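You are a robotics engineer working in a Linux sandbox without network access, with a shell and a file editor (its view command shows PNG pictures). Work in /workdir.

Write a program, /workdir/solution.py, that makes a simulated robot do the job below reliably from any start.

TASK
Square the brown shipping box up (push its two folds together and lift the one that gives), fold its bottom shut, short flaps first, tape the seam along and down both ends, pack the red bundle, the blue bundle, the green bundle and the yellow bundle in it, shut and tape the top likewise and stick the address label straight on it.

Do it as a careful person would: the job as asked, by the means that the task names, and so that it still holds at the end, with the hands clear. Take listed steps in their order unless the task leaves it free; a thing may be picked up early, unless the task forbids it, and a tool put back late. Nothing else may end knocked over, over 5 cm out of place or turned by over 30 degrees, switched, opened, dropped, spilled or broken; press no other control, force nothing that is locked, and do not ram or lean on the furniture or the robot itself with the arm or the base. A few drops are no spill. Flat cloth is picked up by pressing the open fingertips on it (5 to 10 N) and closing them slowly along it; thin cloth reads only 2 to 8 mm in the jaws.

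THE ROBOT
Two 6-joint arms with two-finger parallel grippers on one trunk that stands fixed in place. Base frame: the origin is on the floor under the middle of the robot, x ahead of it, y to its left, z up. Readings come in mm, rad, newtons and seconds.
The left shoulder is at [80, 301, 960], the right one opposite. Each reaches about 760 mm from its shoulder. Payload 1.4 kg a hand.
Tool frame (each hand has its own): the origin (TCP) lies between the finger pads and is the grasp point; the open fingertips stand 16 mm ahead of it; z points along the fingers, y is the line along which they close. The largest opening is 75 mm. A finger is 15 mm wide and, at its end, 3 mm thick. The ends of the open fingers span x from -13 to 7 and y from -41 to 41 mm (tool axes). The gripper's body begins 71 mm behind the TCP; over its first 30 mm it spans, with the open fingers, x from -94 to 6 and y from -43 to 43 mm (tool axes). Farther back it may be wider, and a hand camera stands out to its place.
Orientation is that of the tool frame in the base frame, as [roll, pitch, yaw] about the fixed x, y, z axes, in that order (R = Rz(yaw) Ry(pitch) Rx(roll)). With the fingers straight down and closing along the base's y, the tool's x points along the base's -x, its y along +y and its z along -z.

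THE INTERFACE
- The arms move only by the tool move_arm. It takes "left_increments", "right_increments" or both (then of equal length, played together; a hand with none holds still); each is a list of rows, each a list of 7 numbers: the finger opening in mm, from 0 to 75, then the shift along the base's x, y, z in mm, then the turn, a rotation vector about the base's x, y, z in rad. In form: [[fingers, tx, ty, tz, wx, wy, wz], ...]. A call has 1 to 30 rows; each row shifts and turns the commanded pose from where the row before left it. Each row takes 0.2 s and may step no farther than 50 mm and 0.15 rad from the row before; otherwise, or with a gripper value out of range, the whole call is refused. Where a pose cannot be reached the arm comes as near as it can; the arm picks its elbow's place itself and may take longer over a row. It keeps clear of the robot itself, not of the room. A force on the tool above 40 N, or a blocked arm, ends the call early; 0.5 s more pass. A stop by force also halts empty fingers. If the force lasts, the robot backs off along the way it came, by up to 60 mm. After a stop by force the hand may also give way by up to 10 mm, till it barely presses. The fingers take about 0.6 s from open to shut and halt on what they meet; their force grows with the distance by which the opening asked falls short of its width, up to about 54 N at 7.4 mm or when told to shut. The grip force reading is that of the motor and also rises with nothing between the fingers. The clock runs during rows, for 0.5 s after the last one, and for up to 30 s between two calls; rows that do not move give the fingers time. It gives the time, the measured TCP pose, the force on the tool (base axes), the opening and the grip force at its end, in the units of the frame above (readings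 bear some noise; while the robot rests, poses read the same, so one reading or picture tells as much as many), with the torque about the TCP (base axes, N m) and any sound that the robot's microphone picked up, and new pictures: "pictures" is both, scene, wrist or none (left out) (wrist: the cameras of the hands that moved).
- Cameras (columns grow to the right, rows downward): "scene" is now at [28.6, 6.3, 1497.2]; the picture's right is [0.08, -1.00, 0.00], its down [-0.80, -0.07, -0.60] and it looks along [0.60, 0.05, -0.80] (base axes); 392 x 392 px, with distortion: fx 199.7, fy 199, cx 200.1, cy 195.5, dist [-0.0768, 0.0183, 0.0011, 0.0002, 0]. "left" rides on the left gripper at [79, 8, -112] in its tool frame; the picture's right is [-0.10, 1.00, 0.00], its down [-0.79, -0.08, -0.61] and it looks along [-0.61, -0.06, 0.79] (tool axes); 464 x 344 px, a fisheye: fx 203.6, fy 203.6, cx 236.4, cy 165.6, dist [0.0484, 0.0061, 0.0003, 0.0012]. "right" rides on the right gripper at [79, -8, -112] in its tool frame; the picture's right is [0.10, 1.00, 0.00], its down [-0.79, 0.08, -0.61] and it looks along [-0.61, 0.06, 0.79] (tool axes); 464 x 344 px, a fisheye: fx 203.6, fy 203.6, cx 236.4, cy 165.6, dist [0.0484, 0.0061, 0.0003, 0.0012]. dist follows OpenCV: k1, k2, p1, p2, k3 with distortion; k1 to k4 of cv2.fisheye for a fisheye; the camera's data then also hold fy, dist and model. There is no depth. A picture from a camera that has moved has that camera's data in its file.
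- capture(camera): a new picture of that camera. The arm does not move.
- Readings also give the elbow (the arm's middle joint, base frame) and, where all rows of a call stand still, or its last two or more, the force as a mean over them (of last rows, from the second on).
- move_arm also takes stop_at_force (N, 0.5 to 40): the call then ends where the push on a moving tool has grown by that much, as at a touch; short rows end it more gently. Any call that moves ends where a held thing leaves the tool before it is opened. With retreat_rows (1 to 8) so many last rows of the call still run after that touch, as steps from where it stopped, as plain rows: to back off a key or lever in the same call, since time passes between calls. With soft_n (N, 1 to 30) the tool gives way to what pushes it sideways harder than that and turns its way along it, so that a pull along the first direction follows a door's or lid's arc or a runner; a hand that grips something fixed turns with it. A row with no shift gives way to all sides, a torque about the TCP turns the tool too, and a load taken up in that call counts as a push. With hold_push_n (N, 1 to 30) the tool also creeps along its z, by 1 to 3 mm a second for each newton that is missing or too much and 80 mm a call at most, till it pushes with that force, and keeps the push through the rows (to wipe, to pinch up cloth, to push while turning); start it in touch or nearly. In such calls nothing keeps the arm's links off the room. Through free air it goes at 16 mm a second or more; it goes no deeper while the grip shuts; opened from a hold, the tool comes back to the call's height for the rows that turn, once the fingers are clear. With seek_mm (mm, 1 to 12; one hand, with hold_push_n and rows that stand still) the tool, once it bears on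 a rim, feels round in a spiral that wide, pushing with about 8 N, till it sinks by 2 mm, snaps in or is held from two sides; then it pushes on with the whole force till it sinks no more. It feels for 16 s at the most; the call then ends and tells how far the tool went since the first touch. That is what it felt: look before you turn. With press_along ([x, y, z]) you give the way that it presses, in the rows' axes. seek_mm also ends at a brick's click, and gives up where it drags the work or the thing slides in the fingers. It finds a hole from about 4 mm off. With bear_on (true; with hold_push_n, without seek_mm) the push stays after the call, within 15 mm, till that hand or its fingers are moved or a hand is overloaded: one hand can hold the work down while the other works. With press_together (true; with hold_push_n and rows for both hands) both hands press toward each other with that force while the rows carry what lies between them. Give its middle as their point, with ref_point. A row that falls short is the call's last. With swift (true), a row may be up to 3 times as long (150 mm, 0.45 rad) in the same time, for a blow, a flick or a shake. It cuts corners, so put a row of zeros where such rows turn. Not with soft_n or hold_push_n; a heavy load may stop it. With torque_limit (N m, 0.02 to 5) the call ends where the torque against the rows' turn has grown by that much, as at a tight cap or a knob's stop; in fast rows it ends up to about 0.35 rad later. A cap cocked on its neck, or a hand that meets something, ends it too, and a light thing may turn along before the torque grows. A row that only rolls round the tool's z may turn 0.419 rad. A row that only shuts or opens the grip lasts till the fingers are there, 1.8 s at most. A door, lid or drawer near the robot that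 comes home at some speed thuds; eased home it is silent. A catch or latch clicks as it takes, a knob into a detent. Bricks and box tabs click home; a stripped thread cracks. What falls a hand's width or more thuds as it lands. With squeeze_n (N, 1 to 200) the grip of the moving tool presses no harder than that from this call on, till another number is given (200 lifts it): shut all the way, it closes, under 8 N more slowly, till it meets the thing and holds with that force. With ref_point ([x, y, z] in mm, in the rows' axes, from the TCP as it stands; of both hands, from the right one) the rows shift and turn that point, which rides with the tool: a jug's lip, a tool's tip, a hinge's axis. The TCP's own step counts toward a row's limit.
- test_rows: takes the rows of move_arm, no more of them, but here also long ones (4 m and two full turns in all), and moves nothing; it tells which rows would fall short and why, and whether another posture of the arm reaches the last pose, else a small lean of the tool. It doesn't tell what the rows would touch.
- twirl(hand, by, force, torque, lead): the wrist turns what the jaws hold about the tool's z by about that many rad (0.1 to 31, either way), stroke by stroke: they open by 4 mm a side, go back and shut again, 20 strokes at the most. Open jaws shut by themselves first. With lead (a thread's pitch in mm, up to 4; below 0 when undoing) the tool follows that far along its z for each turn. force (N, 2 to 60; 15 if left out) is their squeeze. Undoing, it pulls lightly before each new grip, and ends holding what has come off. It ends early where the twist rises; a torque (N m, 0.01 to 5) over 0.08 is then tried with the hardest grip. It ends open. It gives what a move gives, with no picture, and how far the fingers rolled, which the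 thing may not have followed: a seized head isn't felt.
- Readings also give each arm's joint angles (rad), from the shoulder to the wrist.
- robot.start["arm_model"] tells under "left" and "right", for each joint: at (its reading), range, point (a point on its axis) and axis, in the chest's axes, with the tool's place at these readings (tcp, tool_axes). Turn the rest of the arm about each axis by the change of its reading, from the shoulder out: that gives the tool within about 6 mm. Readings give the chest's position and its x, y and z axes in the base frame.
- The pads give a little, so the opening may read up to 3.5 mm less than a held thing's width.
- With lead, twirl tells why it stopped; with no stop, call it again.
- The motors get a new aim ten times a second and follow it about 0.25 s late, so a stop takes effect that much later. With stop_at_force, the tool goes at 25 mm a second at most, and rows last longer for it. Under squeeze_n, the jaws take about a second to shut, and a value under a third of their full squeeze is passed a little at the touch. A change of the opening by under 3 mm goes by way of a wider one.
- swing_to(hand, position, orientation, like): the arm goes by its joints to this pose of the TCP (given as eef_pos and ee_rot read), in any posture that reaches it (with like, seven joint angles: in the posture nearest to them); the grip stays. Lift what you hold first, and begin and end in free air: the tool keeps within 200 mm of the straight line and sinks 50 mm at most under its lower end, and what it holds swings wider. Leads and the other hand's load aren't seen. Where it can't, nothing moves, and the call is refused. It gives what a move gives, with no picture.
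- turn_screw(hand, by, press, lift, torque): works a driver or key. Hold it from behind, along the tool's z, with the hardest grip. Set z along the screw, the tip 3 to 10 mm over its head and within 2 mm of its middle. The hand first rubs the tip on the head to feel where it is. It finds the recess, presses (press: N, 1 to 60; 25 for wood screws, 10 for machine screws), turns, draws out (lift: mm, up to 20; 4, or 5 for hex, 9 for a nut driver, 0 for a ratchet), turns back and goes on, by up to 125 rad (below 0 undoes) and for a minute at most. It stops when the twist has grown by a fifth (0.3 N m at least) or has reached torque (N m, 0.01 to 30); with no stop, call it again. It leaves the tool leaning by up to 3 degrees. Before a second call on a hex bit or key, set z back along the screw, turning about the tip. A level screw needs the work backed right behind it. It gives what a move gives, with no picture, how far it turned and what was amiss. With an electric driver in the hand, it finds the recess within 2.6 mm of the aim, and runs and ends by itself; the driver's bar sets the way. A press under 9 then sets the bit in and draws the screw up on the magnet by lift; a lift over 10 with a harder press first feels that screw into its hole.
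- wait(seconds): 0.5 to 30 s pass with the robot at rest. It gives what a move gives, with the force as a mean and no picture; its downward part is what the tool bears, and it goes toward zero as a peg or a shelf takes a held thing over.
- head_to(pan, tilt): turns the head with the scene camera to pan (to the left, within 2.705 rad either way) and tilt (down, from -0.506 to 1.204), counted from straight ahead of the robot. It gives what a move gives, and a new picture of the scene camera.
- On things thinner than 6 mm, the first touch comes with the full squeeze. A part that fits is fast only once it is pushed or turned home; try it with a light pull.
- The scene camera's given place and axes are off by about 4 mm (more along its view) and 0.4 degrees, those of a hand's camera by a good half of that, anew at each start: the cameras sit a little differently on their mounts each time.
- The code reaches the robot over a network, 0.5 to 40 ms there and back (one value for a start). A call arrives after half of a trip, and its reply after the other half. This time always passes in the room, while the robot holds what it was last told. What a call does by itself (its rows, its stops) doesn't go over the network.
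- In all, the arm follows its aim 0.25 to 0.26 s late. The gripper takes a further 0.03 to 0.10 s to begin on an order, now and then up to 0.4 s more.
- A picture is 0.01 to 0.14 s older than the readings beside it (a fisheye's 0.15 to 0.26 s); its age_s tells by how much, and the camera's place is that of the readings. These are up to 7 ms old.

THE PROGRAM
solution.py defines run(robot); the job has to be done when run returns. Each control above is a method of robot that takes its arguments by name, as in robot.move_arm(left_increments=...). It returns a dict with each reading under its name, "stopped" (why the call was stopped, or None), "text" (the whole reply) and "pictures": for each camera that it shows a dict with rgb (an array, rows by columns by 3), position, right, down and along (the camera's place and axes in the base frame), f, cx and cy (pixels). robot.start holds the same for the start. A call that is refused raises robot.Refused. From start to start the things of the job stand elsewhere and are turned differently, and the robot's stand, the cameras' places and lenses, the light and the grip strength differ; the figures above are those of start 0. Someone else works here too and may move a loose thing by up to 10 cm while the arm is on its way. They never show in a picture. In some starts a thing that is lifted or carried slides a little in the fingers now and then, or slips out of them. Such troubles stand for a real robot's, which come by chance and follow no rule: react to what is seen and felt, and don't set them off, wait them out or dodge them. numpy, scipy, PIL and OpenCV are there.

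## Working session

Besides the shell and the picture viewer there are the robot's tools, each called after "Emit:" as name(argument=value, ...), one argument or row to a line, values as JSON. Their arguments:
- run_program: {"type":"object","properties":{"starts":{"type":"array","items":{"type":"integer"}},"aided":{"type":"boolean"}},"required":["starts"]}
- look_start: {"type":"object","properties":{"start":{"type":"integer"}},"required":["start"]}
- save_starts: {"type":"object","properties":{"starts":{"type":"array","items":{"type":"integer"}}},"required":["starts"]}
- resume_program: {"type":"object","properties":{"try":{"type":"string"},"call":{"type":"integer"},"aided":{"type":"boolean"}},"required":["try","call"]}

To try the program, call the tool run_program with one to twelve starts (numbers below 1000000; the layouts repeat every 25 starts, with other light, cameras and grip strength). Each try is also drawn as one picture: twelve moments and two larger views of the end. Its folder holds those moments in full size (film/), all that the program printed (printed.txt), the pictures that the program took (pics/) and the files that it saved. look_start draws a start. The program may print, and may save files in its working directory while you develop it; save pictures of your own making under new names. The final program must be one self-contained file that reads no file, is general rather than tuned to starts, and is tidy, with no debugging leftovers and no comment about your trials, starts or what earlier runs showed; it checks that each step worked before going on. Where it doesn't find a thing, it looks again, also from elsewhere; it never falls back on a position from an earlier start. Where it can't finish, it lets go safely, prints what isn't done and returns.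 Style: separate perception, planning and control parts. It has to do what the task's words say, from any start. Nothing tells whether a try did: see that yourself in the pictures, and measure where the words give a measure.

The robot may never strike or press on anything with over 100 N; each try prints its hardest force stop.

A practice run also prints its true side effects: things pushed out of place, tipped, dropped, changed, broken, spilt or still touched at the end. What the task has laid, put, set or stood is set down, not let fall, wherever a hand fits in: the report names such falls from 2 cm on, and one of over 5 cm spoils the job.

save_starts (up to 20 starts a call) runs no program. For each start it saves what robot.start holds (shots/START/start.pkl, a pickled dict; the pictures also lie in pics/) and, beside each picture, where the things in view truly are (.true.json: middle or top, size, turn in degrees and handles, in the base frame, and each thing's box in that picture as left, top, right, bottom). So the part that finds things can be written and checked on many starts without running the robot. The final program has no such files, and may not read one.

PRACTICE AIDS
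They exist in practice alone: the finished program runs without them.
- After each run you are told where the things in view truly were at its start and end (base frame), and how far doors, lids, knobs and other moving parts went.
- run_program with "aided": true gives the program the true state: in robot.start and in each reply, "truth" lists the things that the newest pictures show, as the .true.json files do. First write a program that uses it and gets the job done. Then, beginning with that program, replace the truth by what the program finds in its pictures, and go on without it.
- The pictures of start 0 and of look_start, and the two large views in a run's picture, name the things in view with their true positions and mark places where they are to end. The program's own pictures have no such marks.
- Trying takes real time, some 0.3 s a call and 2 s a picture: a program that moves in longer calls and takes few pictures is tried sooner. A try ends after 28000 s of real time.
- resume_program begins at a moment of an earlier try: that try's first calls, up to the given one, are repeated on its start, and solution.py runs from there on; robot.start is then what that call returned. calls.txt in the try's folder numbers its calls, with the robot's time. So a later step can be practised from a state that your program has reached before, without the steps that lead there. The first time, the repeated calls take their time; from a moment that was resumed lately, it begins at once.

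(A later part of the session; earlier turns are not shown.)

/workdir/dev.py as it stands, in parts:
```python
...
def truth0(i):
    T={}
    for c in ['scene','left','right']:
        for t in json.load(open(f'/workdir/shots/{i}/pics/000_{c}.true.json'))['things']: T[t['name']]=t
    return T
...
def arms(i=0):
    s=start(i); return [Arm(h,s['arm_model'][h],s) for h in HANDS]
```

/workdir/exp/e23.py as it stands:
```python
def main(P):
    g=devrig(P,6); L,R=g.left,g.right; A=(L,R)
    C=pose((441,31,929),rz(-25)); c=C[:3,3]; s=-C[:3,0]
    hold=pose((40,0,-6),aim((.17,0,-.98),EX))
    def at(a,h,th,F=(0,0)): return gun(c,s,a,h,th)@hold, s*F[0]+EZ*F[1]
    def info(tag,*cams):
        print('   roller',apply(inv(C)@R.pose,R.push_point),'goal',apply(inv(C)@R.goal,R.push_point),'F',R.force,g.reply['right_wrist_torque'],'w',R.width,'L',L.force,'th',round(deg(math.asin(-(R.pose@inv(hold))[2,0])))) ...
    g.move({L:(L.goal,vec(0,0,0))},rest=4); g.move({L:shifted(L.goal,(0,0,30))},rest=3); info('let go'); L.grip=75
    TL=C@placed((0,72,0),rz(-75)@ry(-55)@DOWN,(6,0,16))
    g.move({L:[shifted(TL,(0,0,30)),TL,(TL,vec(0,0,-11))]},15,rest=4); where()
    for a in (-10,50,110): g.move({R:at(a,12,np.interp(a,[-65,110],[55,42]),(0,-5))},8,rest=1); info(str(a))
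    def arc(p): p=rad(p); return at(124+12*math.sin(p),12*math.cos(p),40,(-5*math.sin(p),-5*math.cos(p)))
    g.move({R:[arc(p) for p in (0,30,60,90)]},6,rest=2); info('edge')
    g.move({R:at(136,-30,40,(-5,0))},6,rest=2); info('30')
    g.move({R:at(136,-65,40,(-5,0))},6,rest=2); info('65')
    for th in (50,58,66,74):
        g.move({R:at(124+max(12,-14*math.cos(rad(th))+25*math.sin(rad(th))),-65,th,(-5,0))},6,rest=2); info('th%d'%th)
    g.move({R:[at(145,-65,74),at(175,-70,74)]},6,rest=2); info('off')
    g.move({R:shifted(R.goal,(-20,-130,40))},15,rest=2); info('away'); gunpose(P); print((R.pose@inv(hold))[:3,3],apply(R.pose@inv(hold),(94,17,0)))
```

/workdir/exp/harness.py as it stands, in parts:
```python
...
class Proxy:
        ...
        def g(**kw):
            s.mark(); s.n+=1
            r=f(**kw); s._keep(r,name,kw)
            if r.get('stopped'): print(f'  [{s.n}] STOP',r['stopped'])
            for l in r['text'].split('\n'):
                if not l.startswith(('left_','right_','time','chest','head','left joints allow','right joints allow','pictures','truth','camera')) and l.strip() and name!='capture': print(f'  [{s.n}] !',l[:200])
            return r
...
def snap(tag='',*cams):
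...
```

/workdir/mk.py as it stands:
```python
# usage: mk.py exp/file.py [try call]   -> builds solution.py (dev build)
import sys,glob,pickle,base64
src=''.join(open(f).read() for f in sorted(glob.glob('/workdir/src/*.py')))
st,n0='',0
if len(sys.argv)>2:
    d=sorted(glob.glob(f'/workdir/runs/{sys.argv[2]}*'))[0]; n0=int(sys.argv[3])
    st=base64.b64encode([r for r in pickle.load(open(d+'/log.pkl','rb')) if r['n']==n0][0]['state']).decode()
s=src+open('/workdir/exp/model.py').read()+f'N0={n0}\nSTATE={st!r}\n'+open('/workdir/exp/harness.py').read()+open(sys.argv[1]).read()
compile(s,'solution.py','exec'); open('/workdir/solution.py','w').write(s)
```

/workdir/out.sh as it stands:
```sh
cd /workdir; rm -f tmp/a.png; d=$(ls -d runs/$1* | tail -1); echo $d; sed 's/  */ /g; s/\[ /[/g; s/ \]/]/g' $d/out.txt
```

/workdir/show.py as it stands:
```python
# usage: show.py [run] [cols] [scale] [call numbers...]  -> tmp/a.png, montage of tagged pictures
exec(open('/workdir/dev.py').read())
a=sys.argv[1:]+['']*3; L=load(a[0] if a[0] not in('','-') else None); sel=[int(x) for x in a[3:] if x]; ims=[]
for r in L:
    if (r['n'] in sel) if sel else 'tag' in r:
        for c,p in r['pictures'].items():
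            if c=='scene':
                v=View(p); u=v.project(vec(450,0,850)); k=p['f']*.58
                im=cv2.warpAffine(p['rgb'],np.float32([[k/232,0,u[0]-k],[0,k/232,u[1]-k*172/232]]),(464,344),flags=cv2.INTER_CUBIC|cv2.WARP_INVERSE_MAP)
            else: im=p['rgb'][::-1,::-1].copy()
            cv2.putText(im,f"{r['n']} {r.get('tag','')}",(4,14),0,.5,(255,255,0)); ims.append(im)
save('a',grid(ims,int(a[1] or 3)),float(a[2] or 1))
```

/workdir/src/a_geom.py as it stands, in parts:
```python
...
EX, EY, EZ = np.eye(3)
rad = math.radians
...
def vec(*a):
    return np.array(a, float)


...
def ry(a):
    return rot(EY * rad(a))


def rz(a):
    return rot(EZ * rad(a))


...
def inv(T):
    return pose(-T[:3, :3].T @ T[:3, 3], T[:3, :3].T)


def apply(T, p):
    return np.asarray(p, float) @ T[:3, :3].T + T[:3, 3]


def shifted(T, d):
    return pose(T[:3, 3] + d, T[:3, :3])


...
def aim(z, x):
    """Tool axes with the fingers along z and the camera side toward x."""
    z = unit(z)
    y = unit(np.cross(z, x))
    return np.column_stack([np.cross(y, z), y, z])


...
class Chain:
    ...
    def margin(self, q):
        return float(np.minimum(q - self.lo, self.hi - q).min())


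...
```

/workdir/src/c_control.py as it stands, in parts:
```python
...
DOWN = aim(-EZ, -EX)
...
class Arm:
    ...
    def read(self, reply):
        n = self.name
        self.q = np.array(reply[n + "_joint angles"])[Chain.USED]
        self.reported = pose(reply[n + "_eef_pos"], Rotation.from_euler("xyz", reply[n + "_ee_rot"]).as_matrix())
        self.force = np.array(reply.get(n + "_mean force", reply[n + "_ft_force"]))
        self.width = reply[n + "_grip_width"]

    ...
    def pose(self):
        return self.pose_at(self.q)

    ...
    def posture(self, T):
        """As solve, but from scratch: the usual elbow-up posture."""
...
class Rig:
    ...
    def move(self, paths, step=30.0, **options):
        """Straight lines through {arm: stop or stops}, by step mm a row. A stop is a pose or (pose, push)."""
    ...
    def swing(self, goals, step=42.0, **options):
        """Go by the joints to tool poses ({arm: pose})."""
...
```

Emit:
resume_program(
  try="028_start6",
  call=242,
  aided=true,
)

```text
start 6: the program ran to its end; ended at 418 s after 28 calls; force stops 0; side effects: ct back bottom is still touched; ct gun is still touched; ct gun does not stay where it was left; picture: runs/029_start6/film.png
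truly, at the start (base frame, mm): red bundle middle [571.0, 227.0, 757.0], turned -179.0 degrees; brown shipping box inside top [415.0, 60.0, 828.0], turned -90.0 degrees; blue bundle middle [379.0, 372.0, 757.0], turned 169.0 degrees; green bundle middle [566.0, 431.0, 757.0], turned 16.0 degrees; yellow bundle middle [589.0, 305.0, 757.0], turned 177.0 degrees; address label middle [435.0, -470.0, 815.0], turned -90.0 degrees; brown shipping box back bottom flap middle [366.0, -110.0, 752.0], turned to 0.0 degrees (shut 90.0, open 0.0); brown shipping box front bottom flap middle [366.0, 60.0, 742.0], turned to 0.0 degrees (shut 90.0, open 0.0); brown shipping box left bottom flap middle [370.0, 95.0, 749.0], turned to 0.0 degrees (shut 90.0, open 0.0); brown shipping box back wall middle [460.0, -110.0, 752.0], turned to 178.0 degrees (shut 90.0, open 0.0); brown shipping box left wall middle [460.0, 95.0, 749.0], turned to 2.0 degrees (shut 90.0, open 0.0); brown shipping box back top flap middle [554.0, -110.0, 752.0], turned to 0.0 degrees (shut 90.0, open 0.0); brown shipping box front top flap middle [554.0, 60.0, 742.0], turned to 0.0 degrees (shut 90.0, open 0.0); brown shipping box left top flap middle [550.0, 95.0, 749.0], turned to 0.0 degrees (shut 90.0, open 0.0); blue tape gun middle [473.0, -326.0, 769.0], turned 2.0 degrees
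truly, at the end (base frame, mm): brown shipping box middle [405.0, -48.0, 876.0], turned -25.0 degrees; red bundle middle [606.0, 301.0, 757.0], turned 168.0 degrees; brown shipping box inside top [441.0, 31.0, 921.0], turned -25.0 degrees; blue bundle middle [379.0, 372.0, 757.0], turned 169.0 degrees; green bundle middle [566.0, 431.0, 757.0], turned 16.0 degrees; yellow bundle middle [603.0, 348.0, 757.0], turned 168.0 degrees; address label middle [435.0, -470.0, 815.0], turned -90.0 degrees; brown shipping box back bottom flap middle [460.0, 70.0, 927.0], turned to 90.3 degrees (shut 90.0, open 0.0); brown shipping box back wall middle [478.0, 110.0, 876.0], turned to 90.3 degrees (shut 90.0, open 0.0); blue tape gun middle [263.0, -31.0, 1040.0], turned -22.0 degrees; brown shipping box left bottom flap middle [370.0, 63.0, 923.0], turned to 90.0 degrees (shut 90.0, open 0.0); brown shipping box front bottom flap middle [423.0, -9.0, 927.0], turned to 90.3 degrees (shut 90.0, open 0.0); brown shipping box left wall middle [331.0, 81.0, 876.0], turned to 89.7 degrees (shut 90.0, open 0.0); brown shipping box back top flap middle [477.0, 109.0, 783.0], turned to 1.5 degrees (shut 90.0, open 0.0); brown shipping box left top flap middle [331.0, 81.0, 787.0], turned to 1.0 degrees (shut 90.0, open 0.0); leaflet middle [839.0, -20.0, 873.0], turned -90.0 degrees
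truly, parts that move: brown shipping box back bottom flap turns from 90 (shut) to 0 (open) degrees: 0 at the start, 0 to 90.3 on the way, 90.3 at the end; brown shipping box front bottom flap turns from 90 (shut) to 0 (open) degrees: 0 at the start, 0 to 90.3 on the way, 90.3 at the end; brown shipping box left bottom flap turns from 90 (shut) to 0 (open) degrees: 0 at the start, 0 to 90 on the way, 90 at the end; brown shipping box back wall turns from 90 (shut) to 0 (open) degrees: 178 at the start, 90.2 to 178 on the way, 90.3 at the end; brown shipping box left wall turns from 90 (shut) to 0 (open) degrees: 2 at the start, 2 to 89.8 on the way, 89.7 at the end; brown shipping box back top flap turns from 90 (shut) to 0 (open) degrees: 0 at the start, 0 to 1.8 on the way, 1.5 at the end; brown shipping box front top flap turns from 90 (shut) to 0 (open) degrees: 0 at the start, 0 to 0.2 on the way, 0 at the end; brown shipping box left top flap turns from 90 (shut) to 0 (open) degrees: 0 at the start, 0 to 1 on the way, 1 at the end
```

```bash
cd /workdir; sh out.sh; python3 show.py - 5 0.6
```

```text
runs/029_start6
 roller [69.6 1.1 15.7] goal [64.9 -0.1 12.] F [3.1 2. 1.8] [-0.23, -0.13, 0.07] w 21.7 L [-0.4 -0.1 -2.1] th 55
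[245] t=384.3 let go: kbf=90 kw=90 box[405.0, -48.0, 876.0] yaw-25.0 tilt90 fbf=90 ftf=0 lbf=90 ltf=1 lw=90 rbf=90 rw=90
[246] | l [469.1 106.2 939.6] e[-4. 0.4 -3.5] r[0.2 0.8 -0.1] F[-1.1 -0.5 10.2] w74.8 | r [427.7 42.5 1121.5] e[4.5 -3.3 3.6] r[1.1 -0.5 -1.6] F[2.8 1.3 0.8] w21.7
 [247] ! heard: rip, rip
 roller [15.4 0.2 15.] goal [10. -0.1 12.] F [2.8 2.4 3.2] [-0.16, -0.26, 0.1] w 21.7 L [-1.2 -0.2 11.6] th 50
[248] t=391.4 -10: kbf=90 ktf=2 kw=90 box[405.0, -48.0, 876.0] yaw-25.0 tilt90 fbf=90 lbf=90 lw=90 rbf=90 rw=90
 [249] ! heard: rip, rip
 roller [-44.9 -0.4 16.6] goal [-50. -0. 12.] F [1.8 1.3 2.8] [-0.23, -0.35, 0.05] w 21.7 L [-0.2 0.2 11.7] th 46
[250] t=394.2 50: kbf=90 ktf=2 kw=90 box[405.0, -48.0, 876.0] yaw-25.0 tilt90 fbf=90 lbf=90 lw=90 rbf=90 rw=90
 [251] ! heard: rip, rip
 roller [-103.5 -2.2 17.2] goal [-110. -0. 12.] F [0.3 -3.5 0.7] [-0.34, -0.45, 0.06] w 21.7 L [-1.3 -0.3 11.6] th 41
[252] t=397.0 110: kbf=90 ktf=2 kw=90 box[405.0, -48.0, 876.0] yaw-25.0 tilt90 fbf=90 lbf=90 lw=90 rbf=90 rw=90
 roller [-95.2 -22.8 19.] goal [-136. -0. 0.] F [0.4 -0. -0.8] [0.03, 0.19, 0.05] w 21.7 L [-1.5 -0.1 11.5] th 34
[254] t=400.0 edge: kbf=90 ktf=2 kw=90 box[405.0, -48.0, 876.0] yaw-25.0 tilt90 fbf=90 lbf=90 lw=90 rbf=90 rw=90
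 roller [-85.7 -17.2 18.3] goal [-136. -0.1 -30.] F [-0.1 0. 3.3] [-0.37, -0.28, -0.06] w 21.7 L [-0.8 -0.1 11.6] th 31
[256] t=402.2 30: kbf=90 ktf=2 kw=90 box[405.0, -48.0, 876.0] yaw-25.0 tilt90 fbf=90 lbf=90 lw=90 rbf=90 rw=90
 [257] ! heard: rip
 roller [-77.4 -8.8 16.2] goal [-136. -0.1 -65.] F [-0.8 -0.1 7.7] [-0.77, -0.87, -0.15] w 21.7 L [-0.8 -0.2 11.5] th 28
[258] t=404.4 65: kbf=90 ktf=2 kw=90 box[405.0, -48.0, 876.0] yaw-25.0 tilt90 fbf=90 lbf=90 lw=90 rbf=90 rw=90
 roller [-66.6 -0. 17.1] goal [-136. -0.2 -65.] F [-1.2 -1.1 1.8] [-0.55, -0.71, -0.18] w 21.7 L [0.3 0.2 11.9] th 39
[260] t=406.6 th50: kbf=90 ktf=2 kw=90 box[405.0, -48.0, 876.0] yaw-25.0 tilt90 fbf=90 lbf=90 lw=90 rbf=90 rw=90
 roller [-64.8 12.9 18.1] goal [-137.8 -0.1 -65.] F [-0.8 -0.9 1.2] [-0.36, -0.59, -0.14] w 21.7 L [0.3 -0.1 12.2] th 47
[262] t=408.6 th58: kbf=90 ktf=2 kw=90 box[405.0, -48.0, 876.0] yaw-25.0 tilt90 fbf=90 lbf=90 lw=90 rbf=90 rw=90
 roller [-64.7 22.7 18.7] goal [-141.1 -0.1 -65.] F [-0.5 -0.8 0.5] [-0.27, -0.47, -0.11] w 21.7 L [-0.1 0. 12.1] th 54
[264] t=410.6 th66: kbf=90 ktf=2 kw=90 box[405.0, -48.0, 876.0] yaw-25.0 tilt90 fbf=90 lbf=90 lw=90 rbf=90 rw=90
 roller [-66.5 34.1 18.4] goal [-144.1 -0.1 -65.] F [-0.5 -0.7 0.1] [-0.12, -0.31, -0.05] w 21.7 L [0.1 0.1 12.2] th 62
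[266] t=412.6 th74: kbf=90 ktf=2 kw=90 box[405.0, -48.0, 876.0] yaw-25.0 tilt90 fbf=90 lbf=90 lw=90 rbf=90 rw=90
 [267] ! heard: snap
 roller [-177.7 3.6 -65.3] goal [-175. -0. -70.] F [0.8 0.3 -1.7] [0.03, 0.17, 0.1] w 21.7 L [0.3 -0. 11.8] th 74
[268] t=415.0 off: kbf=90 ktf=2 kw=90 box[405.0, -48.0, 876.0] yaw-25.0 tilt90 fbf=90 lbf=90 lw=90 rbf=90 rw=90
 roller [-140.4 -125.2 -31.] goal [-138.2 -126.3 -29.9] F [0.4 2.6 -2.3] [0.18, 0.14, -0.05] w 21.7 L [0.5 -0.2 12.1] th 74
[270] t=418.0 away: kbf=90 ktf=2 kw=90 box[405.0, -48.0, 876.0] yaw-25.0 tilt90 fbf=90 lbf=90 lw=90 rbf=90 rw=90
 gun {'centre': [263.0, -31.0, 1040.0], 'yaw': -22.0, 'tilt': 91, 'handles': [[224.0, -14.0, 1125.0]], 'foot_top_z': [875.0, 1205.0]}
[229.6 -9.9 1132.5] [267.4 -27.1 1046.4]
END call 270 real 59 cpu 1
```

View /workdir/tmp/a.png

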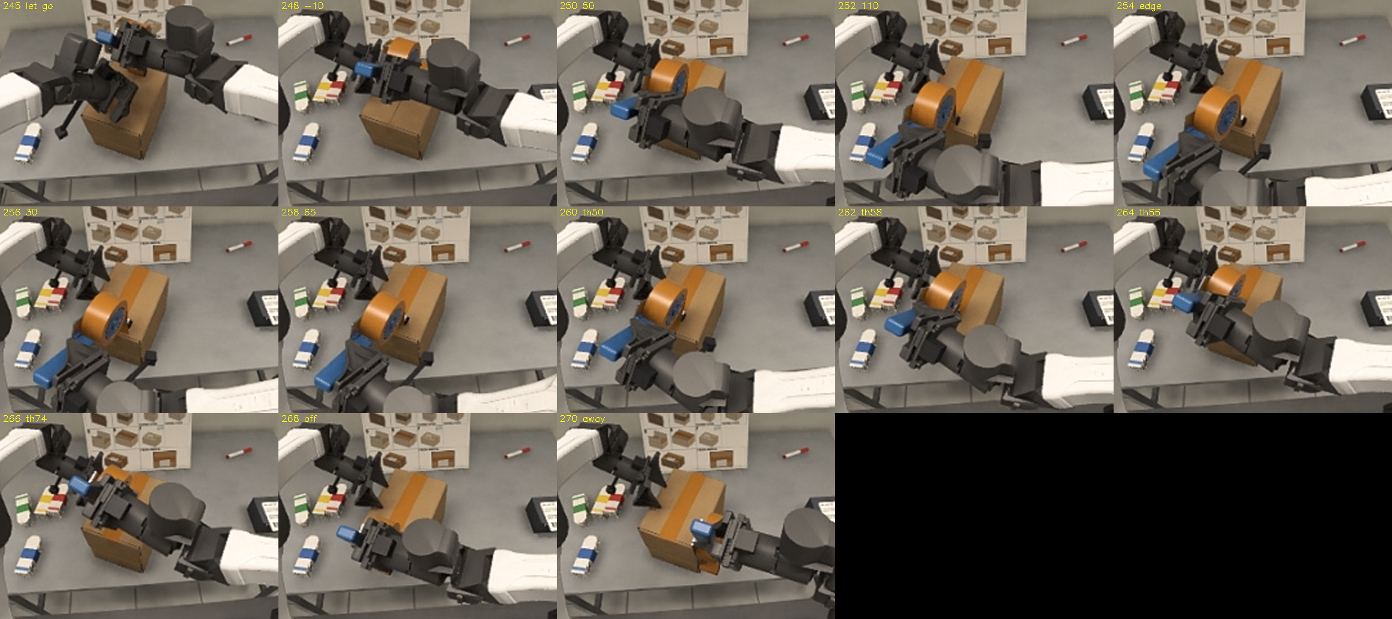

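```bash
cd /workdir; python3 - <<'E'
s=open('/workdir/exp/e23.py').read()
a=s.index("    g.move({L:(L.goal"); b=s.index("    g.move({R:at(136,-65,40")
s=s[:a]+"""    g.move({R:[at(120,14,40,(0,-2)),at(135,14,40),at(155,10,40),at(150,-14,40)]},8,rest=2); info('edge')
    g.move({R:[at(136,-14,40),at(136,-14,40,(-5,0))]},6,rest=3); info('in')
    g.move({R:at(136,-40,40,(-5,0))},6,rest=2); info('40')
"""+s[b:]
s+="""    g.move({L:(L.goal,vec(0,0,0))},rest=4); g.move({L:shifted(L.goal,(0,40,40))})
    g.swing({R:pose((360,-340,900),rz(58))@hold,L:pose((200,200,930),rz(-45)@ry(-55)@DOWN)}); snap('end','scene','left')
"""
open('/workdir/exp/e24.py','w').write(s)
E
python3 mk.py exp/e24.py 029 252; python3 dry.py 029 252
```

```text
dry ok END call 278 real 0 cpu 1
```

Emit:
resume_program(
  try="029_start6",
  call=252,
  aided=true,
)

```text
start 6: the program ran to its end; ended at 429 s after 26 calls; force stops 0; side effects: ct gun is still touched; picture: runs/030_start6/film.png
truly, at the start (base frame, mm): red bundle middle [571.0, 227.0, 757.0], turned -179.0 degrees; brown shipping box inside top [415.0, 60.0, 828.0], turned -90.0 degrees; blue bundle middle [379.0, 372.0, 757.0], turned 169.0 degrees; green bundle middle [566.0, 431.0, 757.0], turned 16.0 degrees; yellow bundle middle [589.0, 305.0, 757.0], turned 177.0 degrees; address label middle [435.0, -470.0, 815.0], turned -90.0 degrees; brown shipping box back bottom flap middle [366.0, -110.0, 752.0], turned to 0.0 degrees (shut 90.0, open 0.0); brown shipping box front bottom flap middle [366.0, 60.0, 742.0], turned to 0.0 degrees (shut 90.0, open 0.0); brown shipping box left bottom flap middle [370.0, 95.0, 749.0], turned to 0.0 degrees (shut 90.0, open 0.0); brown shipping box back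 wall middle [460.0, -110.0, 752.0], turned to 178.0 degrees (shut 90.0, open 0.0); brown shipping box left wall middle [460.0, 95.0, 749.0], turned to 2.0 degrees (shut 90.0, open 0.0); brown shipping box back top flap middle [554.0, -110.0, 752.0], turned to 0.0 degrees (shut 90.0, open 0.0); brown shipping box front top flap middle [554.0, 60.0, 742.0], turned to 0.0 degrees (shut 90.0, open 0.0); brown shipping box left top flap middle [550.0, 95.0, 749.0], turned to 0.0 degrees (shut 90.0, open 0.0); blue tape gun middle [473.0, -326.0, 769.0], turned 2.0 degrees
truly, at the end (base frame, mm): brown shipping box middle [576.0, -79.0, 876.0], turned 1.0 degrees; red bundle middle [606.0, 301.0, 757.0], turned 168.0 degrees; brown shipping box inside top [574.0, 8.0, 921.0], turned 1.0 degrees; blue bundle middle [379.0, 372.0, 757.0], turned 169.0 degrees; green bundle middle [566.0, 431.0, 757.0], turned 16.0 degrees; yellow bundle middle [603.0, 348.0, 757.0], turned 168.0 degrees; address label middle [435.0, -470.0, 815.0], turned -90.0 degrees; blue tape gun middle [369.0, -204.0, 910.0], turned 82.0 degrees; label feeder middle [461.0, -470.0, 777.0], turned -90.0 degrees; brown shipping box left wall middle [452.0, 6.0, 876.0], turned to 89.7 degrees (shut 90.0, open 0.0); brown shipping box left bottom flap middle [495.0, 7.0, 923.0], turned to 89.9 degrees (shut 90.0, open 0.0); brown shipping box front top flap middle [576.0, -78.0, 783.0], turned to 0.3 degrees (shut 90.0, open 0.0); brown shipping box front bottom flap middle [575.0, -35.0, 927.0], turned to 90.2 degrees (shut 90.0, open 0.0); brown shipping box left top flap middle [453.0, 6.0, 787.0], turned to 0.9 degrees (shut 90.0, open 0.0); brown shipping box back bottom flap middle [574.0, 52.0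, 927.0], turned to 90.2 degrees (shut 90.0, open 0.0); brown shipping box back wall middle [573.0, 95.0, 876.0], turned to 90.3 degrees (shut 90.0, open 0.0)
truly, parts that move: brown shipping box back bottom flap turns from 90 (shut) to 0 (open) degrees: 0 at the start, 0 to 90.3 on the way, 90.2 at the end; brown shipping box front bottom flap turns from 90 (shut) to 0 (open) degrees: 0 at the start, 0 to 90.3 on the way, 90.2 at the end; brown shipping box left bottom flap turns from 90 (shut) to 0 (open) degrees: 0 at the start, 0 to 90 on the way, 89.9 at the end; brown shipping box back wall turns from 90 (shut) to 0 (open) degrees: 178 at the start, 90.3 to 178 on the way, 90.3 at the end; brown shipping box left wall turns from 90 (shut) to 0 (open) degrees: 2 at the start, 2 to 89.7 on the way, 89.7 at the end; brown shipping box back top flap turns from 90 (shut) to 0 (open) degrees: 0 at the start, 0 to 1.8 on the way, 1.2 at the end; brown shipping box front top flap turns from 90 (shut) to 0 (open) degrees: 0 at the start, 0 to 0.4 on the way, 0.3 at the end; brown shipping box left top flap turns from 90 (shut) to 0 (open) degrees: 0 at the start, 0 to 1 on the way, 0.9 at the end
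```

```bash
cd /workdir; sh out.sh | cut -c1-130; python3 show.py - 4 0.7
```

```text
runs/030_start6
 roller [-151.8 0.7 -15.4] goal [-150. -0.1 -14.] F [-0.7 -0.1 -1.5] [0.04, 0.23, -0.01] w 21.8 L [-1.1 -0.1 11.4] th 41
[254] t=400.2 edge: kbf=90 ktf=2 kw=90 box[405.0, -48.0, 876.0] yaw-25.0 tilt90 fbf=90 ftf=0 lbf=90 ltf=1 lw=90
 roller [-129.5 -3.9 -16.] goal [-136. -0.1 -14.] F [-3.7 5.3 -3.9] [0.38, 0.85, 0.01] w 21.8 L [-1. -0.4 10.7] th 39
[256] t=402.2 in: kbf=90 ktf=2 kw=90 box[405.0, -48.0, 876.0] yaw-25.0 tilt90 fbf=90 ftf=0 lbf=90 ltf=1 lw=90
 [257] ! heard: rip
 roller [-129.8 -2.2 -39.4] goal [-136. -0.1 -40.] F [-4.4 2. -1.2] [0.32, 0.87, -0.06] w 21.8 L [0.2 -0.1 12.3] th 39
[258] t=404.2 40: kbf=90 ktf=2 kw=90 box[405.0, -48.0, 876.0] yaw-24.0 tilt90 fbf=90 ftf=0 lbf=90 ltf=1 lw=90
 roller [-129.8 -2.7 -65.1] goal [-136. -0.1 -65.] F [-4.5 1.9 -1.1] [0.33, 0.86, -0.06] w 21.8 L [0.4 -0. 11.7] th 39
[260] t=406.2 65: kbf=90 ktf=2 kw=90 box[405.0, -48.0, 876.0] yaw-24.0 tilt90 fbf=90 ftf=0 lbf=90 ltf=1 lw=90
 roller [-119.2 -5.7 -61.] goal [-136. -0.2 -65.] F [-4.4 1.2 -6.7] [0.3, 0.55, 0.0] w 21.8 L [0.4 -0. 11.3] th 47
[262] t=408.4 th50: kbf=90 ktf=1 kw=90 box[417.0, -54.0, 876.0] yaw-23.0 tilt90 fbf=90 ftf=0 lbf=90 ltf=1 lw=90
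 roller [-122. 3.7 -51.6] goal [-137.8 -0.1 -65.] F [-5. 1.9 -5.8] [0.3, 0.46, -0.03] w 21.8 L [0.1 -0.2 11.9] th 55
[264] t=410.4 th58: kbf=90 ktf=1 kw=90 box[417.0, -54.0, 876.0] yaw-23.0 tilt90 fbf=90 ftf=0 lbf=90 ltf=1 lw=90
 roller [-125.4 11.9 -43.6] goal [-141.1 -0.1 -65.] F [-5.5 1.5 -4.4] [0.18, 0.63, -0.21] w 21.8 L [0.1 -0.2 11.8] th 63
[266] t=412.4 th66: kbf=90 ktf=1 kw=90 box[417.0, -54.0, 876.0] yaw-23.0 tilt90 fbf=90 ftf=0 lbf=90 ltf=1 lw=90
 roller [-127.2 18.5 -36.9] goal [-144.1 -0.1 -65.] F [-5.7 1.4 -3.] [0.18, 0.7, -0.16] w 21.8 L [0.2 -0.3 12.] th 71
[268] t=414.4 th74: kbf=90 ktf=1 kw=90 box[417.0, -54.0, 876.0] yaw-23.0 tilt90 fbf=90 lbf=90 ltf=1 lw=90
 roller [-176.1 2.7 -66.5] goal [-175. -0. -70.] F [0.4 -0.1 -1.8] [0.07, 0.11, 0.06] w 21.8 L [-0.1 0.2 11.9] th 74
[270] t=416.8 off: kbf=90 ktf=1 kw=90 box[417.0, -54.0, 876.0] yaw-23.0 tilt90 fbf=90 ftf=0 lbf=90 ltf=1 lw=90
 [271] ! heard: snap
 roller [-139.9 -126. -30.] goal [-138.2 -126.3 -29.9] F [0.6 2.3 -2.] [0.18, 0.15, -0.03] w 21.8 L [0. -0.2 11.7] th 74
[272] t=419.8 away: kbf=90 ktf=1 kw=90 box[417.0, -54.0, 876.0] yaw-23.0 tilt90 fbf=90 lbf=90 ltf=1 lw=90
 gun {'centre': [263.0, -32.0, 1040.0], 'yaw': -20.0, 'tilt': 91, 'handles': [[224.0, -16.0, 1126.0]], 'foot_top_z': [875.0, 1206.
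[229.2 -11.5 1133.4] [267.1 -28.5 1047.4]
 [275] ! left hand out of reach, approached as far as the arm can: row 28 (row 28: the arm would meet the robot's body; short by 4
 [276] ! left hand out of reach, approached as far as the arm can: row 1 (row 1: the arm would meet the robot's body; short by 34.
[278] t=429.3 end: kbf=90 ktf=1 kw=90 box[575.0, -79.0, 876.0] yaw1.0 tilt90 fbf=90 lbf=90 ltf=1 lw=90
END call 278 real 51 cpu 1
```

View /workdir/tmp/a.png

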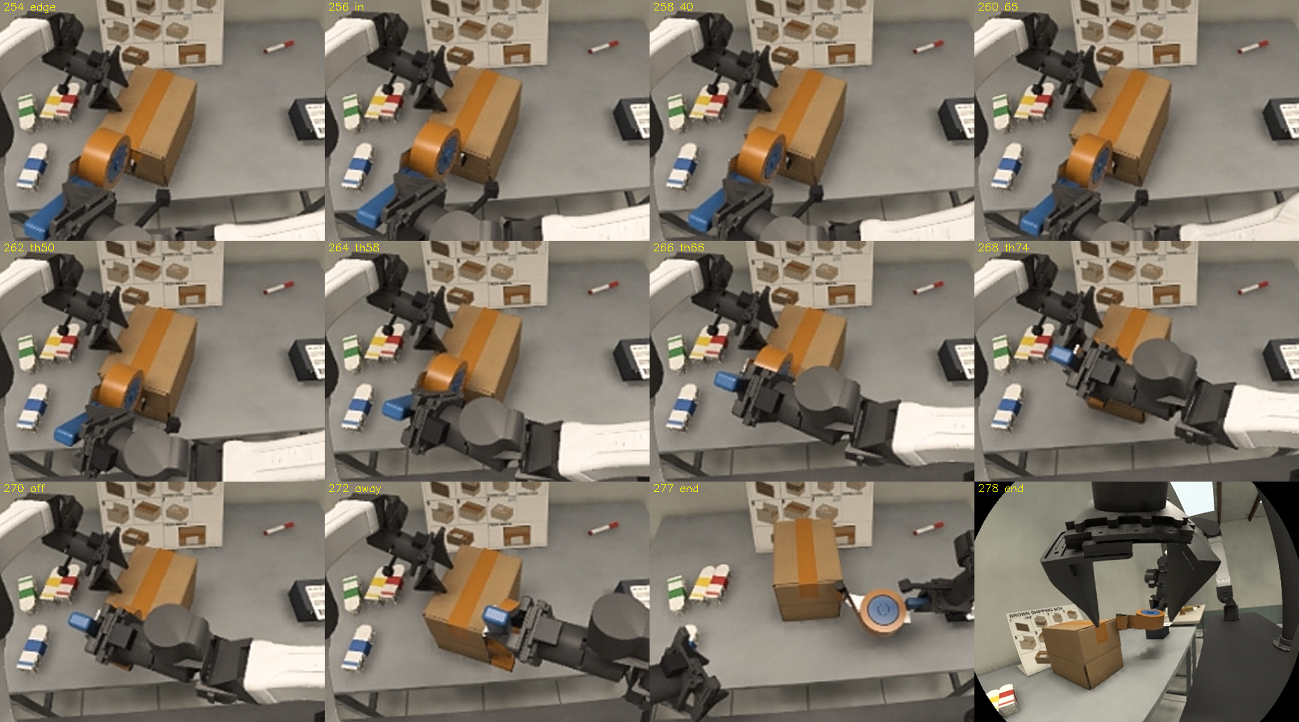

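```bash
cd /workdir
python3 - <<'E'
s=open('/workdir/exp/e23.py').read()
a=s.index("    def info(")
s=s[:a]+"""    def go(tag,*stops,step=6):
        g.move({R:list(stops)},step,rest=1); print(f'[{P.n}]',tag,apply(inv(C)@R.pose,R.push_point),g.reply['right_wrist_torque']); return 'snap' in (g.reply.get('heard') or '')
    go('ease',at(134,-65,40))
    for a,h,th in ((140,-80,40),(142,-100,40),(144,-100,55),(146,-100,65),(148,-100,75),(150,-100,85),(152,-115,85)):
        if go(f'{a} {h} {th}',at(a,h,th)): break
    snap('cut'); g.move({R:[at(180,-100,50),at(180,50,50)]})
    def lay(a):
        g.move({R:[at(a,50,50),at(a,14,50)]},15); go('lay',at(a,14,50,(0,-3)),at(a,14,50,(0,-5)),at(a+40,14,50,(0,-5))); go('ease',at(a+40,14,50,(0,-2)),at(a+40,20,50))
    lay(-90)
    for h in range(40,200,20):
        if go(f'up {h}',at(-50+h*.7,h*.7,50)): break
    snap('pulled')
    lay(0); go('',at(65,35,50)); T=R.goal
    for y in range(10,150,10):
        if go(f'side {y}',shifted(T,-C[:3,1]*y)): break
    snap('side')
"""
open('/workdir/exp/e25.py','w').write(s)
E
python3 mk.py exp/e25.py 030 260; python3 dry.py 030 260
```

```text
dry ok END call 301 real 0 cpu 1
```

Emit:
resume_program(
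  try="030_start6",
  call=260,
  aided=true,
)

```text
start 6: the program ran to its end; ended at 468 s after 41 calls; force stops 0; side effects: ct back bottom is still touched; ct gun is still touched; picture: runs/031_start6/film.png
truly, at the start (base frame, mm): red bundle middle [571.0, 227.0, 757.0], turned -179.0 degrees; brown shipping box inside top [415.0, 60.0, 828.0], turned -90.0 degrees; blue bundle middle [379.0, 372.0, 757.0], turned 169.0 degrees; green bundle middle [566.0, 431.0, 757.0], turned 16.0 degrees; yellow bundle middle [589.0, 305.0, 757.0], turned 177.0 degrees; address label middle [435.0, -470.0, 815.0], turned -90.0 degrees; brown shipping box back bottom flap middle [366.0, -110.0, 752.0], turned to 0.0 degrees (shut 90.0, open 0.0); brown shipping box front bottom flap middle [366.0, 60.0, 742.0], turned to 0.0 degrees (shut 90.0, open 0.0); brown shipping box left bottom flap middle [370.0, 95.0, 749.0], turned to 0.0 degrees (shut 90.0, open 0.0); brown shipping box back wall middle [460.0, -110.0, 752.0], turned to 178.0 degrees (shut 90.0, open 0.0); brown shipping box left wall middle [460.0, 95.0, 749.0], turned to 2.0 degrees (shut 90.0, open 0.0); brown shipping box back top flap middle [554.0, -110.0, 752.0], turned to 0.0 degrees (shut 90.0, open 0.0); brown shipping box front top flap middle [554.0, 60.0, 742.0], turned to 0.0 degrees (shut 90.0, open 0.0); brown shipping box left top flap middle [550.0, 95.0, 749.0], turned to 0.0 degrees (shut 90.0, open 0.0); blue tape gun middle [473.0, -326.0, 769.0], turned 2.0 degrees
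truly, at the end (base frame, mm): brown shipping box middle [436.0, -42.0, 876.0], turned -22.0 degrees; red bundle middle [606.0, 301.0, 757.0], turned 168.0 degrees; brown shipping box inside top [469.0, 39.0, 921.0], turned -22.0 degrees; blue bundle middle [379.0, 372.0, 757.0], turned 169.0 degrees; green bundle middle [566.0, 431.0, 757.0], turned 16.0 degrees; yellow bundle middle [603.0, 348.0, 757.0], turned 168.0 degrees; address label middle [435.0, -470.0, 815.0], turned -90.0 degrees; brown shipping box back bottom flap middle [486.0, 79.0, 926.0], turned to 90.3 degrees (shut 90.0, open 0.0); brown shipping box back wall middle [502.0, 119.0, 876.0], turned to 90.3 degrees (shut 90.0, open 0.0); brown shipping box left bottom flap middle [396.0, 68.0, 923.0], turned to 90.0 degrees (shut 90.0, open 0.0); blue tape gun middle [269.0, -50.0, 1092.0], turned -24.0 degrees; brown shipping box front bottom flap middle [452.0, -1.0, 927.0], turned to 90.1 degrees (shut 90.0, open 0.0); brown shipping box left wall middle [356.0, 85.0, 876.0], turned to 89.7 degrees (shut 90.0, open 0.0); brown shipping box back top flap middle [499.0, 112.0, 782.0], turned to 8.8 degrees (shut 90.0, open 0.0); brown shipping box left top flap middle [357.0, 84.0, 786.0], turned to 0.9 degrees (shut 90.0, open 0.0); leaflet middle [839.0, -20.0, 873.0], turned -90.0 degrees
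truly, parts that move: brown shipping box back bottom flap turns from 90 (shut) to 0 (open) degrees: 0 at the start, 0 to 90.3 on the way, 90.3 at the end; brown shipping box front bottom flap turns from 90 (shut) to 0 (open) degrees: 0 at the start, 0 to 90.3 on the way, 90.1 at the end; brown shipping box left bottom flap turns from 90 (shut) to 0 (open) degrees: 0 at the start, 0 to 90 on the way, 90 at the end; brown shipping box back wall turns from 90 (shut) to 0 (open) degrees: 178 at the start, 90.3 to 178 on the way, 90.3 at the end; brown shipping box left wall turns from 90 (shut) to 0 (open) degrees: 2 at the start, 2 to 89.7 on the way, 89.7 at the end; brown shipping box back top flap turns from 90 (shut) to 0 (open) degrees: 0 at the start, 0 to 12.7 on the way, 8.8 at the end; brown shipping box front top flap turns from 90 (shut) to 0 (open) degrees: 0 at the start, -2.1 to 1.4 on the way, 1.4 at the end; brown shipping box left top flap turns from 90 (shut) to 0 (open) degrees: 0 at the start, 0 to 1 on the way, 0.9 at the end
```

```bash
cd /workdir; sh out.sh | cut -c1-130
```

```text
runs/031_start6
[261] ease [-132. -0.2 -64.9] [0.08, 0.22, 0.0]
[262] 140 -80 40 [-140. 0.3 -81.3] [0.02, 0.24, 0.05]
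[263] 142 -100 40 [-142.1 1.8 -100.6] [0.08, 0.24, 0.05]
[264] 144 -100 55 [-159.3 7.2 -98.7] [0.04, 0.24, -0.25]
[265] 146 -100 65 [-172.5 14.3 -89.3] [-0.07, 0.34, -0.32]
[266] 148 -100 75 [-175.4 20.7 -77.4] [-0.13, 0.39, -0.33]
[267] 150 -100 85 [-182.8 25.3 -64.5] [-0.22, 0.46, -0.23]
[268] 152 -115 85 [-182.8 38.4 -65.3] [-0.29, 0.5, -0.22]
[269] t=419.9 cut: kbf=90 ktf=13 kw=90 box[438.0, -36.0, 876.0] yaw-22.0 tilt91 fbf=90 lbf=90 ltf=1 lw=90
 [270] ! heard: snap
[272] lay [54.7 0.3 15.6] [-0.21, -0.37, 0.03]
[273] ease [53.3 -1.2 18.8] [0.17, 0.11, 0.02]
[274] up 40 [20.3 -0.1 24.3] [0.2, 0.17, 0.03]
[275] up 60 [5.9 -1.5 37.5] [0.21, 0.16, 0.05]
[276] up 80 [-8.4 -2.2 49.9] [0.19, 0.15, 0.06]
[277] up 100 [-21.8 -1.7 64.4] [0.18, 0.16, 0.06]
[278] up 120 [-36.1 -1.5 78.4] [0.26, 0.17, 0.05]
[279] up 140 [-50. -0.8 94.1] [0.17, 0.16, 0.07]
[280] up 160 [-64.5 -0.8 109.4] [0.18, 0.17, 0.03]
[281] up 180 [-76.4 -1.6 120.3] [0.17, 0.19, 0.02]
[282] t=443.9 pulled: kbf=90 ktf=9 kw=90 box[436.0, -41.0, 876.0] yaw-22.0 tilt90 fbf=90 ftf=1 lbf=90 ltf=1 lw=90
[284] lay [-34.8 0.2 17.] [-0.26, -0.34, 0.09]
[285] ease [-39.6 1.3 20.4] [0.18, 0.12, 0.0]
[286] [-67.7 -0.1 29.2] [0.22, 0.21, 0.03]
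[287] side 10 [-67.4 -10. 31.1] [0.19, 0.2, 0.04]
[288] side 20 [-67.5 -18.9 31.1] [0.22, 0.18, 0.03]
[289] side 30 [-67. -28.5 31.2] [0.17, 0.2, 0.04]
[290] side 40 [-66.5 -37.7 31.7] [0.18, 0.2, 0.05]
[291] side 50 [-67.9 -49. 31.4] [0.22, 0.19, 0.05]
[292] side 60 [-68.5 -59.2 31.6] [0.21, 0.18, 0.02]
[293] side 70 [-68.4 -69. 31.4] [0.2, 0.17, 0.03]
[294] side 80 [-68.8 -78.4 32.1] [0.22, 0.2, 0.03]
[295] side 90 [-68. -90.2 32.2] [0.18, 0.19, 0.04]
[296] side 100 [-67. -100.1 32.] [0.17, 0.21, 0.09]
[297] side 110 [-67.7 -109.4 32.5] [0.2, 0.15, 0.06]
[298] side 120 [-67.5 -119.2 32.2] [0.2, 0.15, 0.06]
[299] side 130 [-68.1 -128.6 33.5] [0.18, 0.13, 0.02]
[300] side 140 [-67.5 -140.7 30.7] [0.22, 0.16, 0.03]
[301] t=468.4 side: kbf=90 ktf=9 kw=90 box[436.0, -42.0, 876.0] yaw-22.0 tilt90 fbf=90 lbf=90 ltf=1 lw=90
END call 301 real 85 cpu 1
```

```bash
cd /workdir; python3 - <<'E'
s=open('/workdir/exp/e25.py').read()
a=s.index("    go('ease'")
s=s[:a]+"""    go('down',at(131,-52,40,(-4.5,0))); go('ease',at(131,-52,40,(-1.5,0)))
    for th in range(45,91,5):
        roll=106*math.sin(rad(th))+57*math.cos(rad(th))-55-6
        if go(f'th {th}',at(119+max(12,-14*math.cos(rad(th))+25*math.sin(rad(th))),-min(roll,58),th,(-1.5,0))): break
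    else:
        for a in range(160,300,15):
            if go(f'a {a}',at(a,-50,90)): break
    snap('cut'); g.move({R:[at(200,-50,60),shifted(at(200,-30,60)[0],(0,-130,0))]}); snap('away')
"""
open('/workdir/exp/e26.py','w').write(s)
E
python3 mk.py exp/e26.py 030 258; python3 dry.py 030 258
```

```text
dry ok END call 283 real 0 cpu 1
```

Emit:
resume_program(
  try="030_start6",
  call=258,
  aided=true,
)

```text
start 6: the program ran to its end; ended at 430 s after 20 calls; force stops 0; side effects: ct back bottom is still touched; ct gun is still touched; picture: runs/032_start6/film.png
truly, at the start (base frame, mm): red bundle middle [571.0, 227.0, 757.0], turned -179.0 degrees; brown shipping box inside top [415.0, 60.0, 828.0], turned -90.0 degrees; blue bundle middle [379.0, 372.0, 757.0], turned 169.0 degrees; green bundle middle [566.0, 431.0, 757.0], turned 16.0 degrees; yellow bundle middle [589.0, 305.0, 757.0], turned 177.0 degrees; address label middle [435.0, -470.0, 815.0], turned -90.0 degrees; brown shipping box back bottom flap middle [366.0, -110.0, 752.0], turned to 0.0 degrees (shut 90.0, open 0.0); brown shipping box front bottom flap middle [366.0, 60.0, 742.0], turned to 0.0 degrees (shut 90.0, open 0.0); brown shipping box left bottom flap middle [370.0, 95.0, 749.0], turned to 0.0 degrees (shut 90.0, open 0.0); brown shipping box back wall middle [460.0, -110.0, 752.0], turned to 178.0 degrees (shut 90.0, open 0.0); brown shipping box left wall middle [460.0, 95.0, 749.0], turned to 2.0 degrees (shut 90.0, open 0.0); brown shipping box back top flap middle [554.0, -110.0, 752.0], turned to 0.0 degrees (shut 90.0, open 0.0); brown shipping box front top flap middle [554.0, 60.0, 742.0], turned to 0.0 degrees (shut 90.0,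 open 0.0); brown shipping box left top flap middle [550.0, 95.0, 749.0], turned to 0.0 degrees (shut 90.0, open 0.0); blue tape gun middle [473.0, -326.0, 769.0], turned 2.0 degrees
truly, at the end (base frame, mm): brown shipping box middle [406.0, -49.0, 876.0], turned -24.0 degrees; red bundle middle [606.0, 301.0, 757.0], turned 168.0 degrees; brown shipping box inside top [442.0, 30.0, 921.0], turned -24.0 degrees; blue bundle middle [379.0, 372.0, 757.0], turned 169.0 degrees; green bundle middle [566.0, 431.0, 757.0], turned 16.0 degrees; yellow bundle middle [603.0, 348.0, 757.0], turned 168.0 degrees; address label middle [435.0, -470.0, 815.0], turned -90.0 degrees; brown shipping box back bottom flap middle [461.0, 70.0, 927.0], turned to 90.2 degrees (shut 90.0, open 0.0); brown shipping box back wall middle [479.0, 109.0, 876.0], turned to 90.3 degrees (shut 90.0, open 0.0); blue tape gun middle [228.0, -3.0, 1043.0], turned -21.0 degrees; brown shipping box left bottom flap middle [371.0, 63.0, 923.0], turned to 90.0 degrees (shut 90.0, open 0.0); brown shipping box front bottom flap middle [424.0, -9.0, 927.0], turned to 90.2 degrees (shut 90.0, open 0.0); brown shipping box left wall middle [331.0, 81.0, 876.0], turned to 89.7 degrees (shut 90.0, open 0.0); brown shipping box back top flap middle [478.0, 108.0, 783.0], turned to 1.4 degrees (shut 90.0, open 0.0); brown shipping box left top flap middle [332.0, 80.0, 787.0], turned to 0.9 degrees (shut 90.0, open 0.0); brown shipping box front top flap middle [406.0, -48.0, 783.0], turned to 0.3 degrees (shut 90.0, open 0.0)
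truly, parts that move: brown shipping box back bottom flap turns from 90 (shut) to 0 (open) degrees: 0 at the start, 0 to 90.2 on the way, 90.2 at the end; brown shipping box front bottom flap turns from 90 (shut) to 0 (open) degrees: 0 at the start, 0 to 90.3 on the way, 90.2 at the end; brown shipping box left bottom flap turns from 90 (shut) to 0 (open) degrees: 0 at the start, 0 to 90 on the way, 90 at the end; brown shipping box back wall turns from 90 (shut) to 0 (open) degrees: 178 at the start, 90.3 to 178 on the way, 90.3 at the end; brown shipping box left wall turns from 90 (shut) to 0 (open) degrees: 2 at the start, 2 to 89.7 on the way, 89.7 at the end; brown shipping box back top flap turns from 90 (shut) to 0 (open) degrees: 0 at the start, 0 to 1.5 on the way, 1.4 at the end; brown shipping box front top flap turns from 90 (shut) to 0 (open) degrees: 0 at the start, 0 to 0.4 on the way, 0.3 at the end; brown shipping box left top flap turns from 90 (shut) to 0 (open) degrees: 0 at the start, 0 to 1 on the way, 0.9 at the end
```

```bash
cd /workdir; sh out.sh | cut -c1-130
```

```text
runs/032_start6
[259] down [-128.7 -1.1 -49.7] [0.28, 0.87, -0.12]
[260] ease [-130.2 0.5 -50.7] [0.12, 0.43, -0.03]
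[261] th 45 [-130.3 -1.5 -56.3] [0.28, 0.35, -0.06]
[262] th 50 [-129.7 0. -56.] [0.19, 0.26, -0.07]
[263] th 55 [-133.2 5.4 -52.7] [0.17, 0.34, -0.12]
[264] th 60 [-136.3 9.6 -48.3] [0.14, 0.3, -0.11]
[265] th 65 [-139.6 11.7 -45.] [0.11, 0.36, -0.12]
[266] th 70 [-142.3 13.6 -41.7] [0.19, 0.28, -0.06]
[267] th 75 [-143.4 15.2 -38.] [0.15, 0.3, -0.11]
[268] th 80 [-141.7 17.5 -31.7] [0.08, 0.39, -0.09]
[269] th 85 [-139.7 17.5 -25.8] [0.02, 0.34, -0.12]
[270] th 90 [-140.6 17.5 -23.5] [0.11, 0.27, -0.07]
[271] a 160 [-166.6 14.7 -33.4] [-0.05, 0.21, 0.04]
[272] a 175 [-179.2 11.1 -39.6] [0.0, 0.15, -0.01]
[273] a 190 [-190. 8.6 -45.] [0.08, 0.06, 0.03]
[274] a 205 [-205.5 9. -44.3] [0.1, 0.0, 0.07]
 [275] ! heard: snap
[275] a 220 [-221.5 9.8 -44.4] [0.08, 0.03, 0.06]
[276] t=427.0 cut: kbf=90 ktf=2 kw=90 box[406.0, -49.0, 876.0] yaw-24.0 tilt90 fbf=90 lbf=90 ltf=1 lw=90
[278] t=429.6 away: kbf=90 ktf=1 kw=90 box[406.0, -49.0, 876.0] yaw-24.0 tilt90 fbf=90 ftf=0 lbf=90 ltf=1 lw=90
END call 278 real 36 cpu 0
```

```bash
cd /workdir
cat > tmp/t.py <<'E'
exec(open('/workdir/dev.py').read())
L,R=arms()
print('psi   ',*['%5d'%p for p in range(-120,121,20)])
for i in range(15):
    T=truth0(i)
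    if 'address label' not in T: continue
    t=T['address label']; yaw=t['yaw']+90; F=pose(t['centre'],rz(yaw)); e=apply(F,(-47,0,0)); o=[]
    for psi in range(-120,121,20):
        s=''
        for cam in (1,-1):
            for p in (0,10,20,30,40,50,60):
                q,m=R.posture(pose(e,rz(yaw+psi)@ry(p)@aim(EX,cam*EY)))
                if m<1 and R.chain.margin(q)>.04: break
            s+='%d'%(p//10)
        o.append('%5s'%s)
    print('%2d    '%i,*o,e[:2].round(),yaw)
E
python3 tmp/t.py
```

```text
psi     -120  -100   -80   -60   -40   -20     0    20    40    60    80   100   120
 0        66    61    10    21    21    12    11    01    26    66    66    66    66 [ 523. -496.] 10.0
 1        66    66    64    61    61    21    32    23    22    11    16    36    66 [ 466. -334.] -18.0
 2        66    65    62    61    21    32    33    23    16    16    36    56    66 [ 454. -416.] -13.0
 3        55    65    23    12    01    61    43    44    35    16    16    21    32 [ 363. -322.] -25.0
 4        66    66    62    60    21    22    22    22    11    06    36    66    66 [ 502. -391.] -10.0
 5        01    01    00    64    06    66    16    00    10    21    32    43    44 [ 243. -401.] 6.0
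 6        63    61    61    32    33    33    23    16    16    36    56    66    66 [ 388. -470.] 0.0
 7        12    01    01    61    05    66    36    16    10    21    32    43    44 [ 277. -386.] 4.0
 8        61    61    32    33    33    23    16    16    36    56    66    66    66 [ 357. -525.] 16.0
 9        66    66    61    10    21    22    22    12    01    16    66    66    66 [ 510. -458.] -8.0
10        56    65    64    62    61    61    32    43    34    26    16    16    36 [ 378. -350.] -36.0
11        63    61    61    32    33    23    12    16    16    46    66    66    66 [ 388. -520.] 0.0
12        66    66    61    10    21    22    22    12    06    26    66    66    66 [ 506. -476.] -7.0
13        63    12    01    61    52    54    35    26    16    11    32    43    55 [ 351. -345.] 6.0
14        64    61    11    21    22    22    12    11    16    46    66    66    66 [ 491. -378.] 20.0
```

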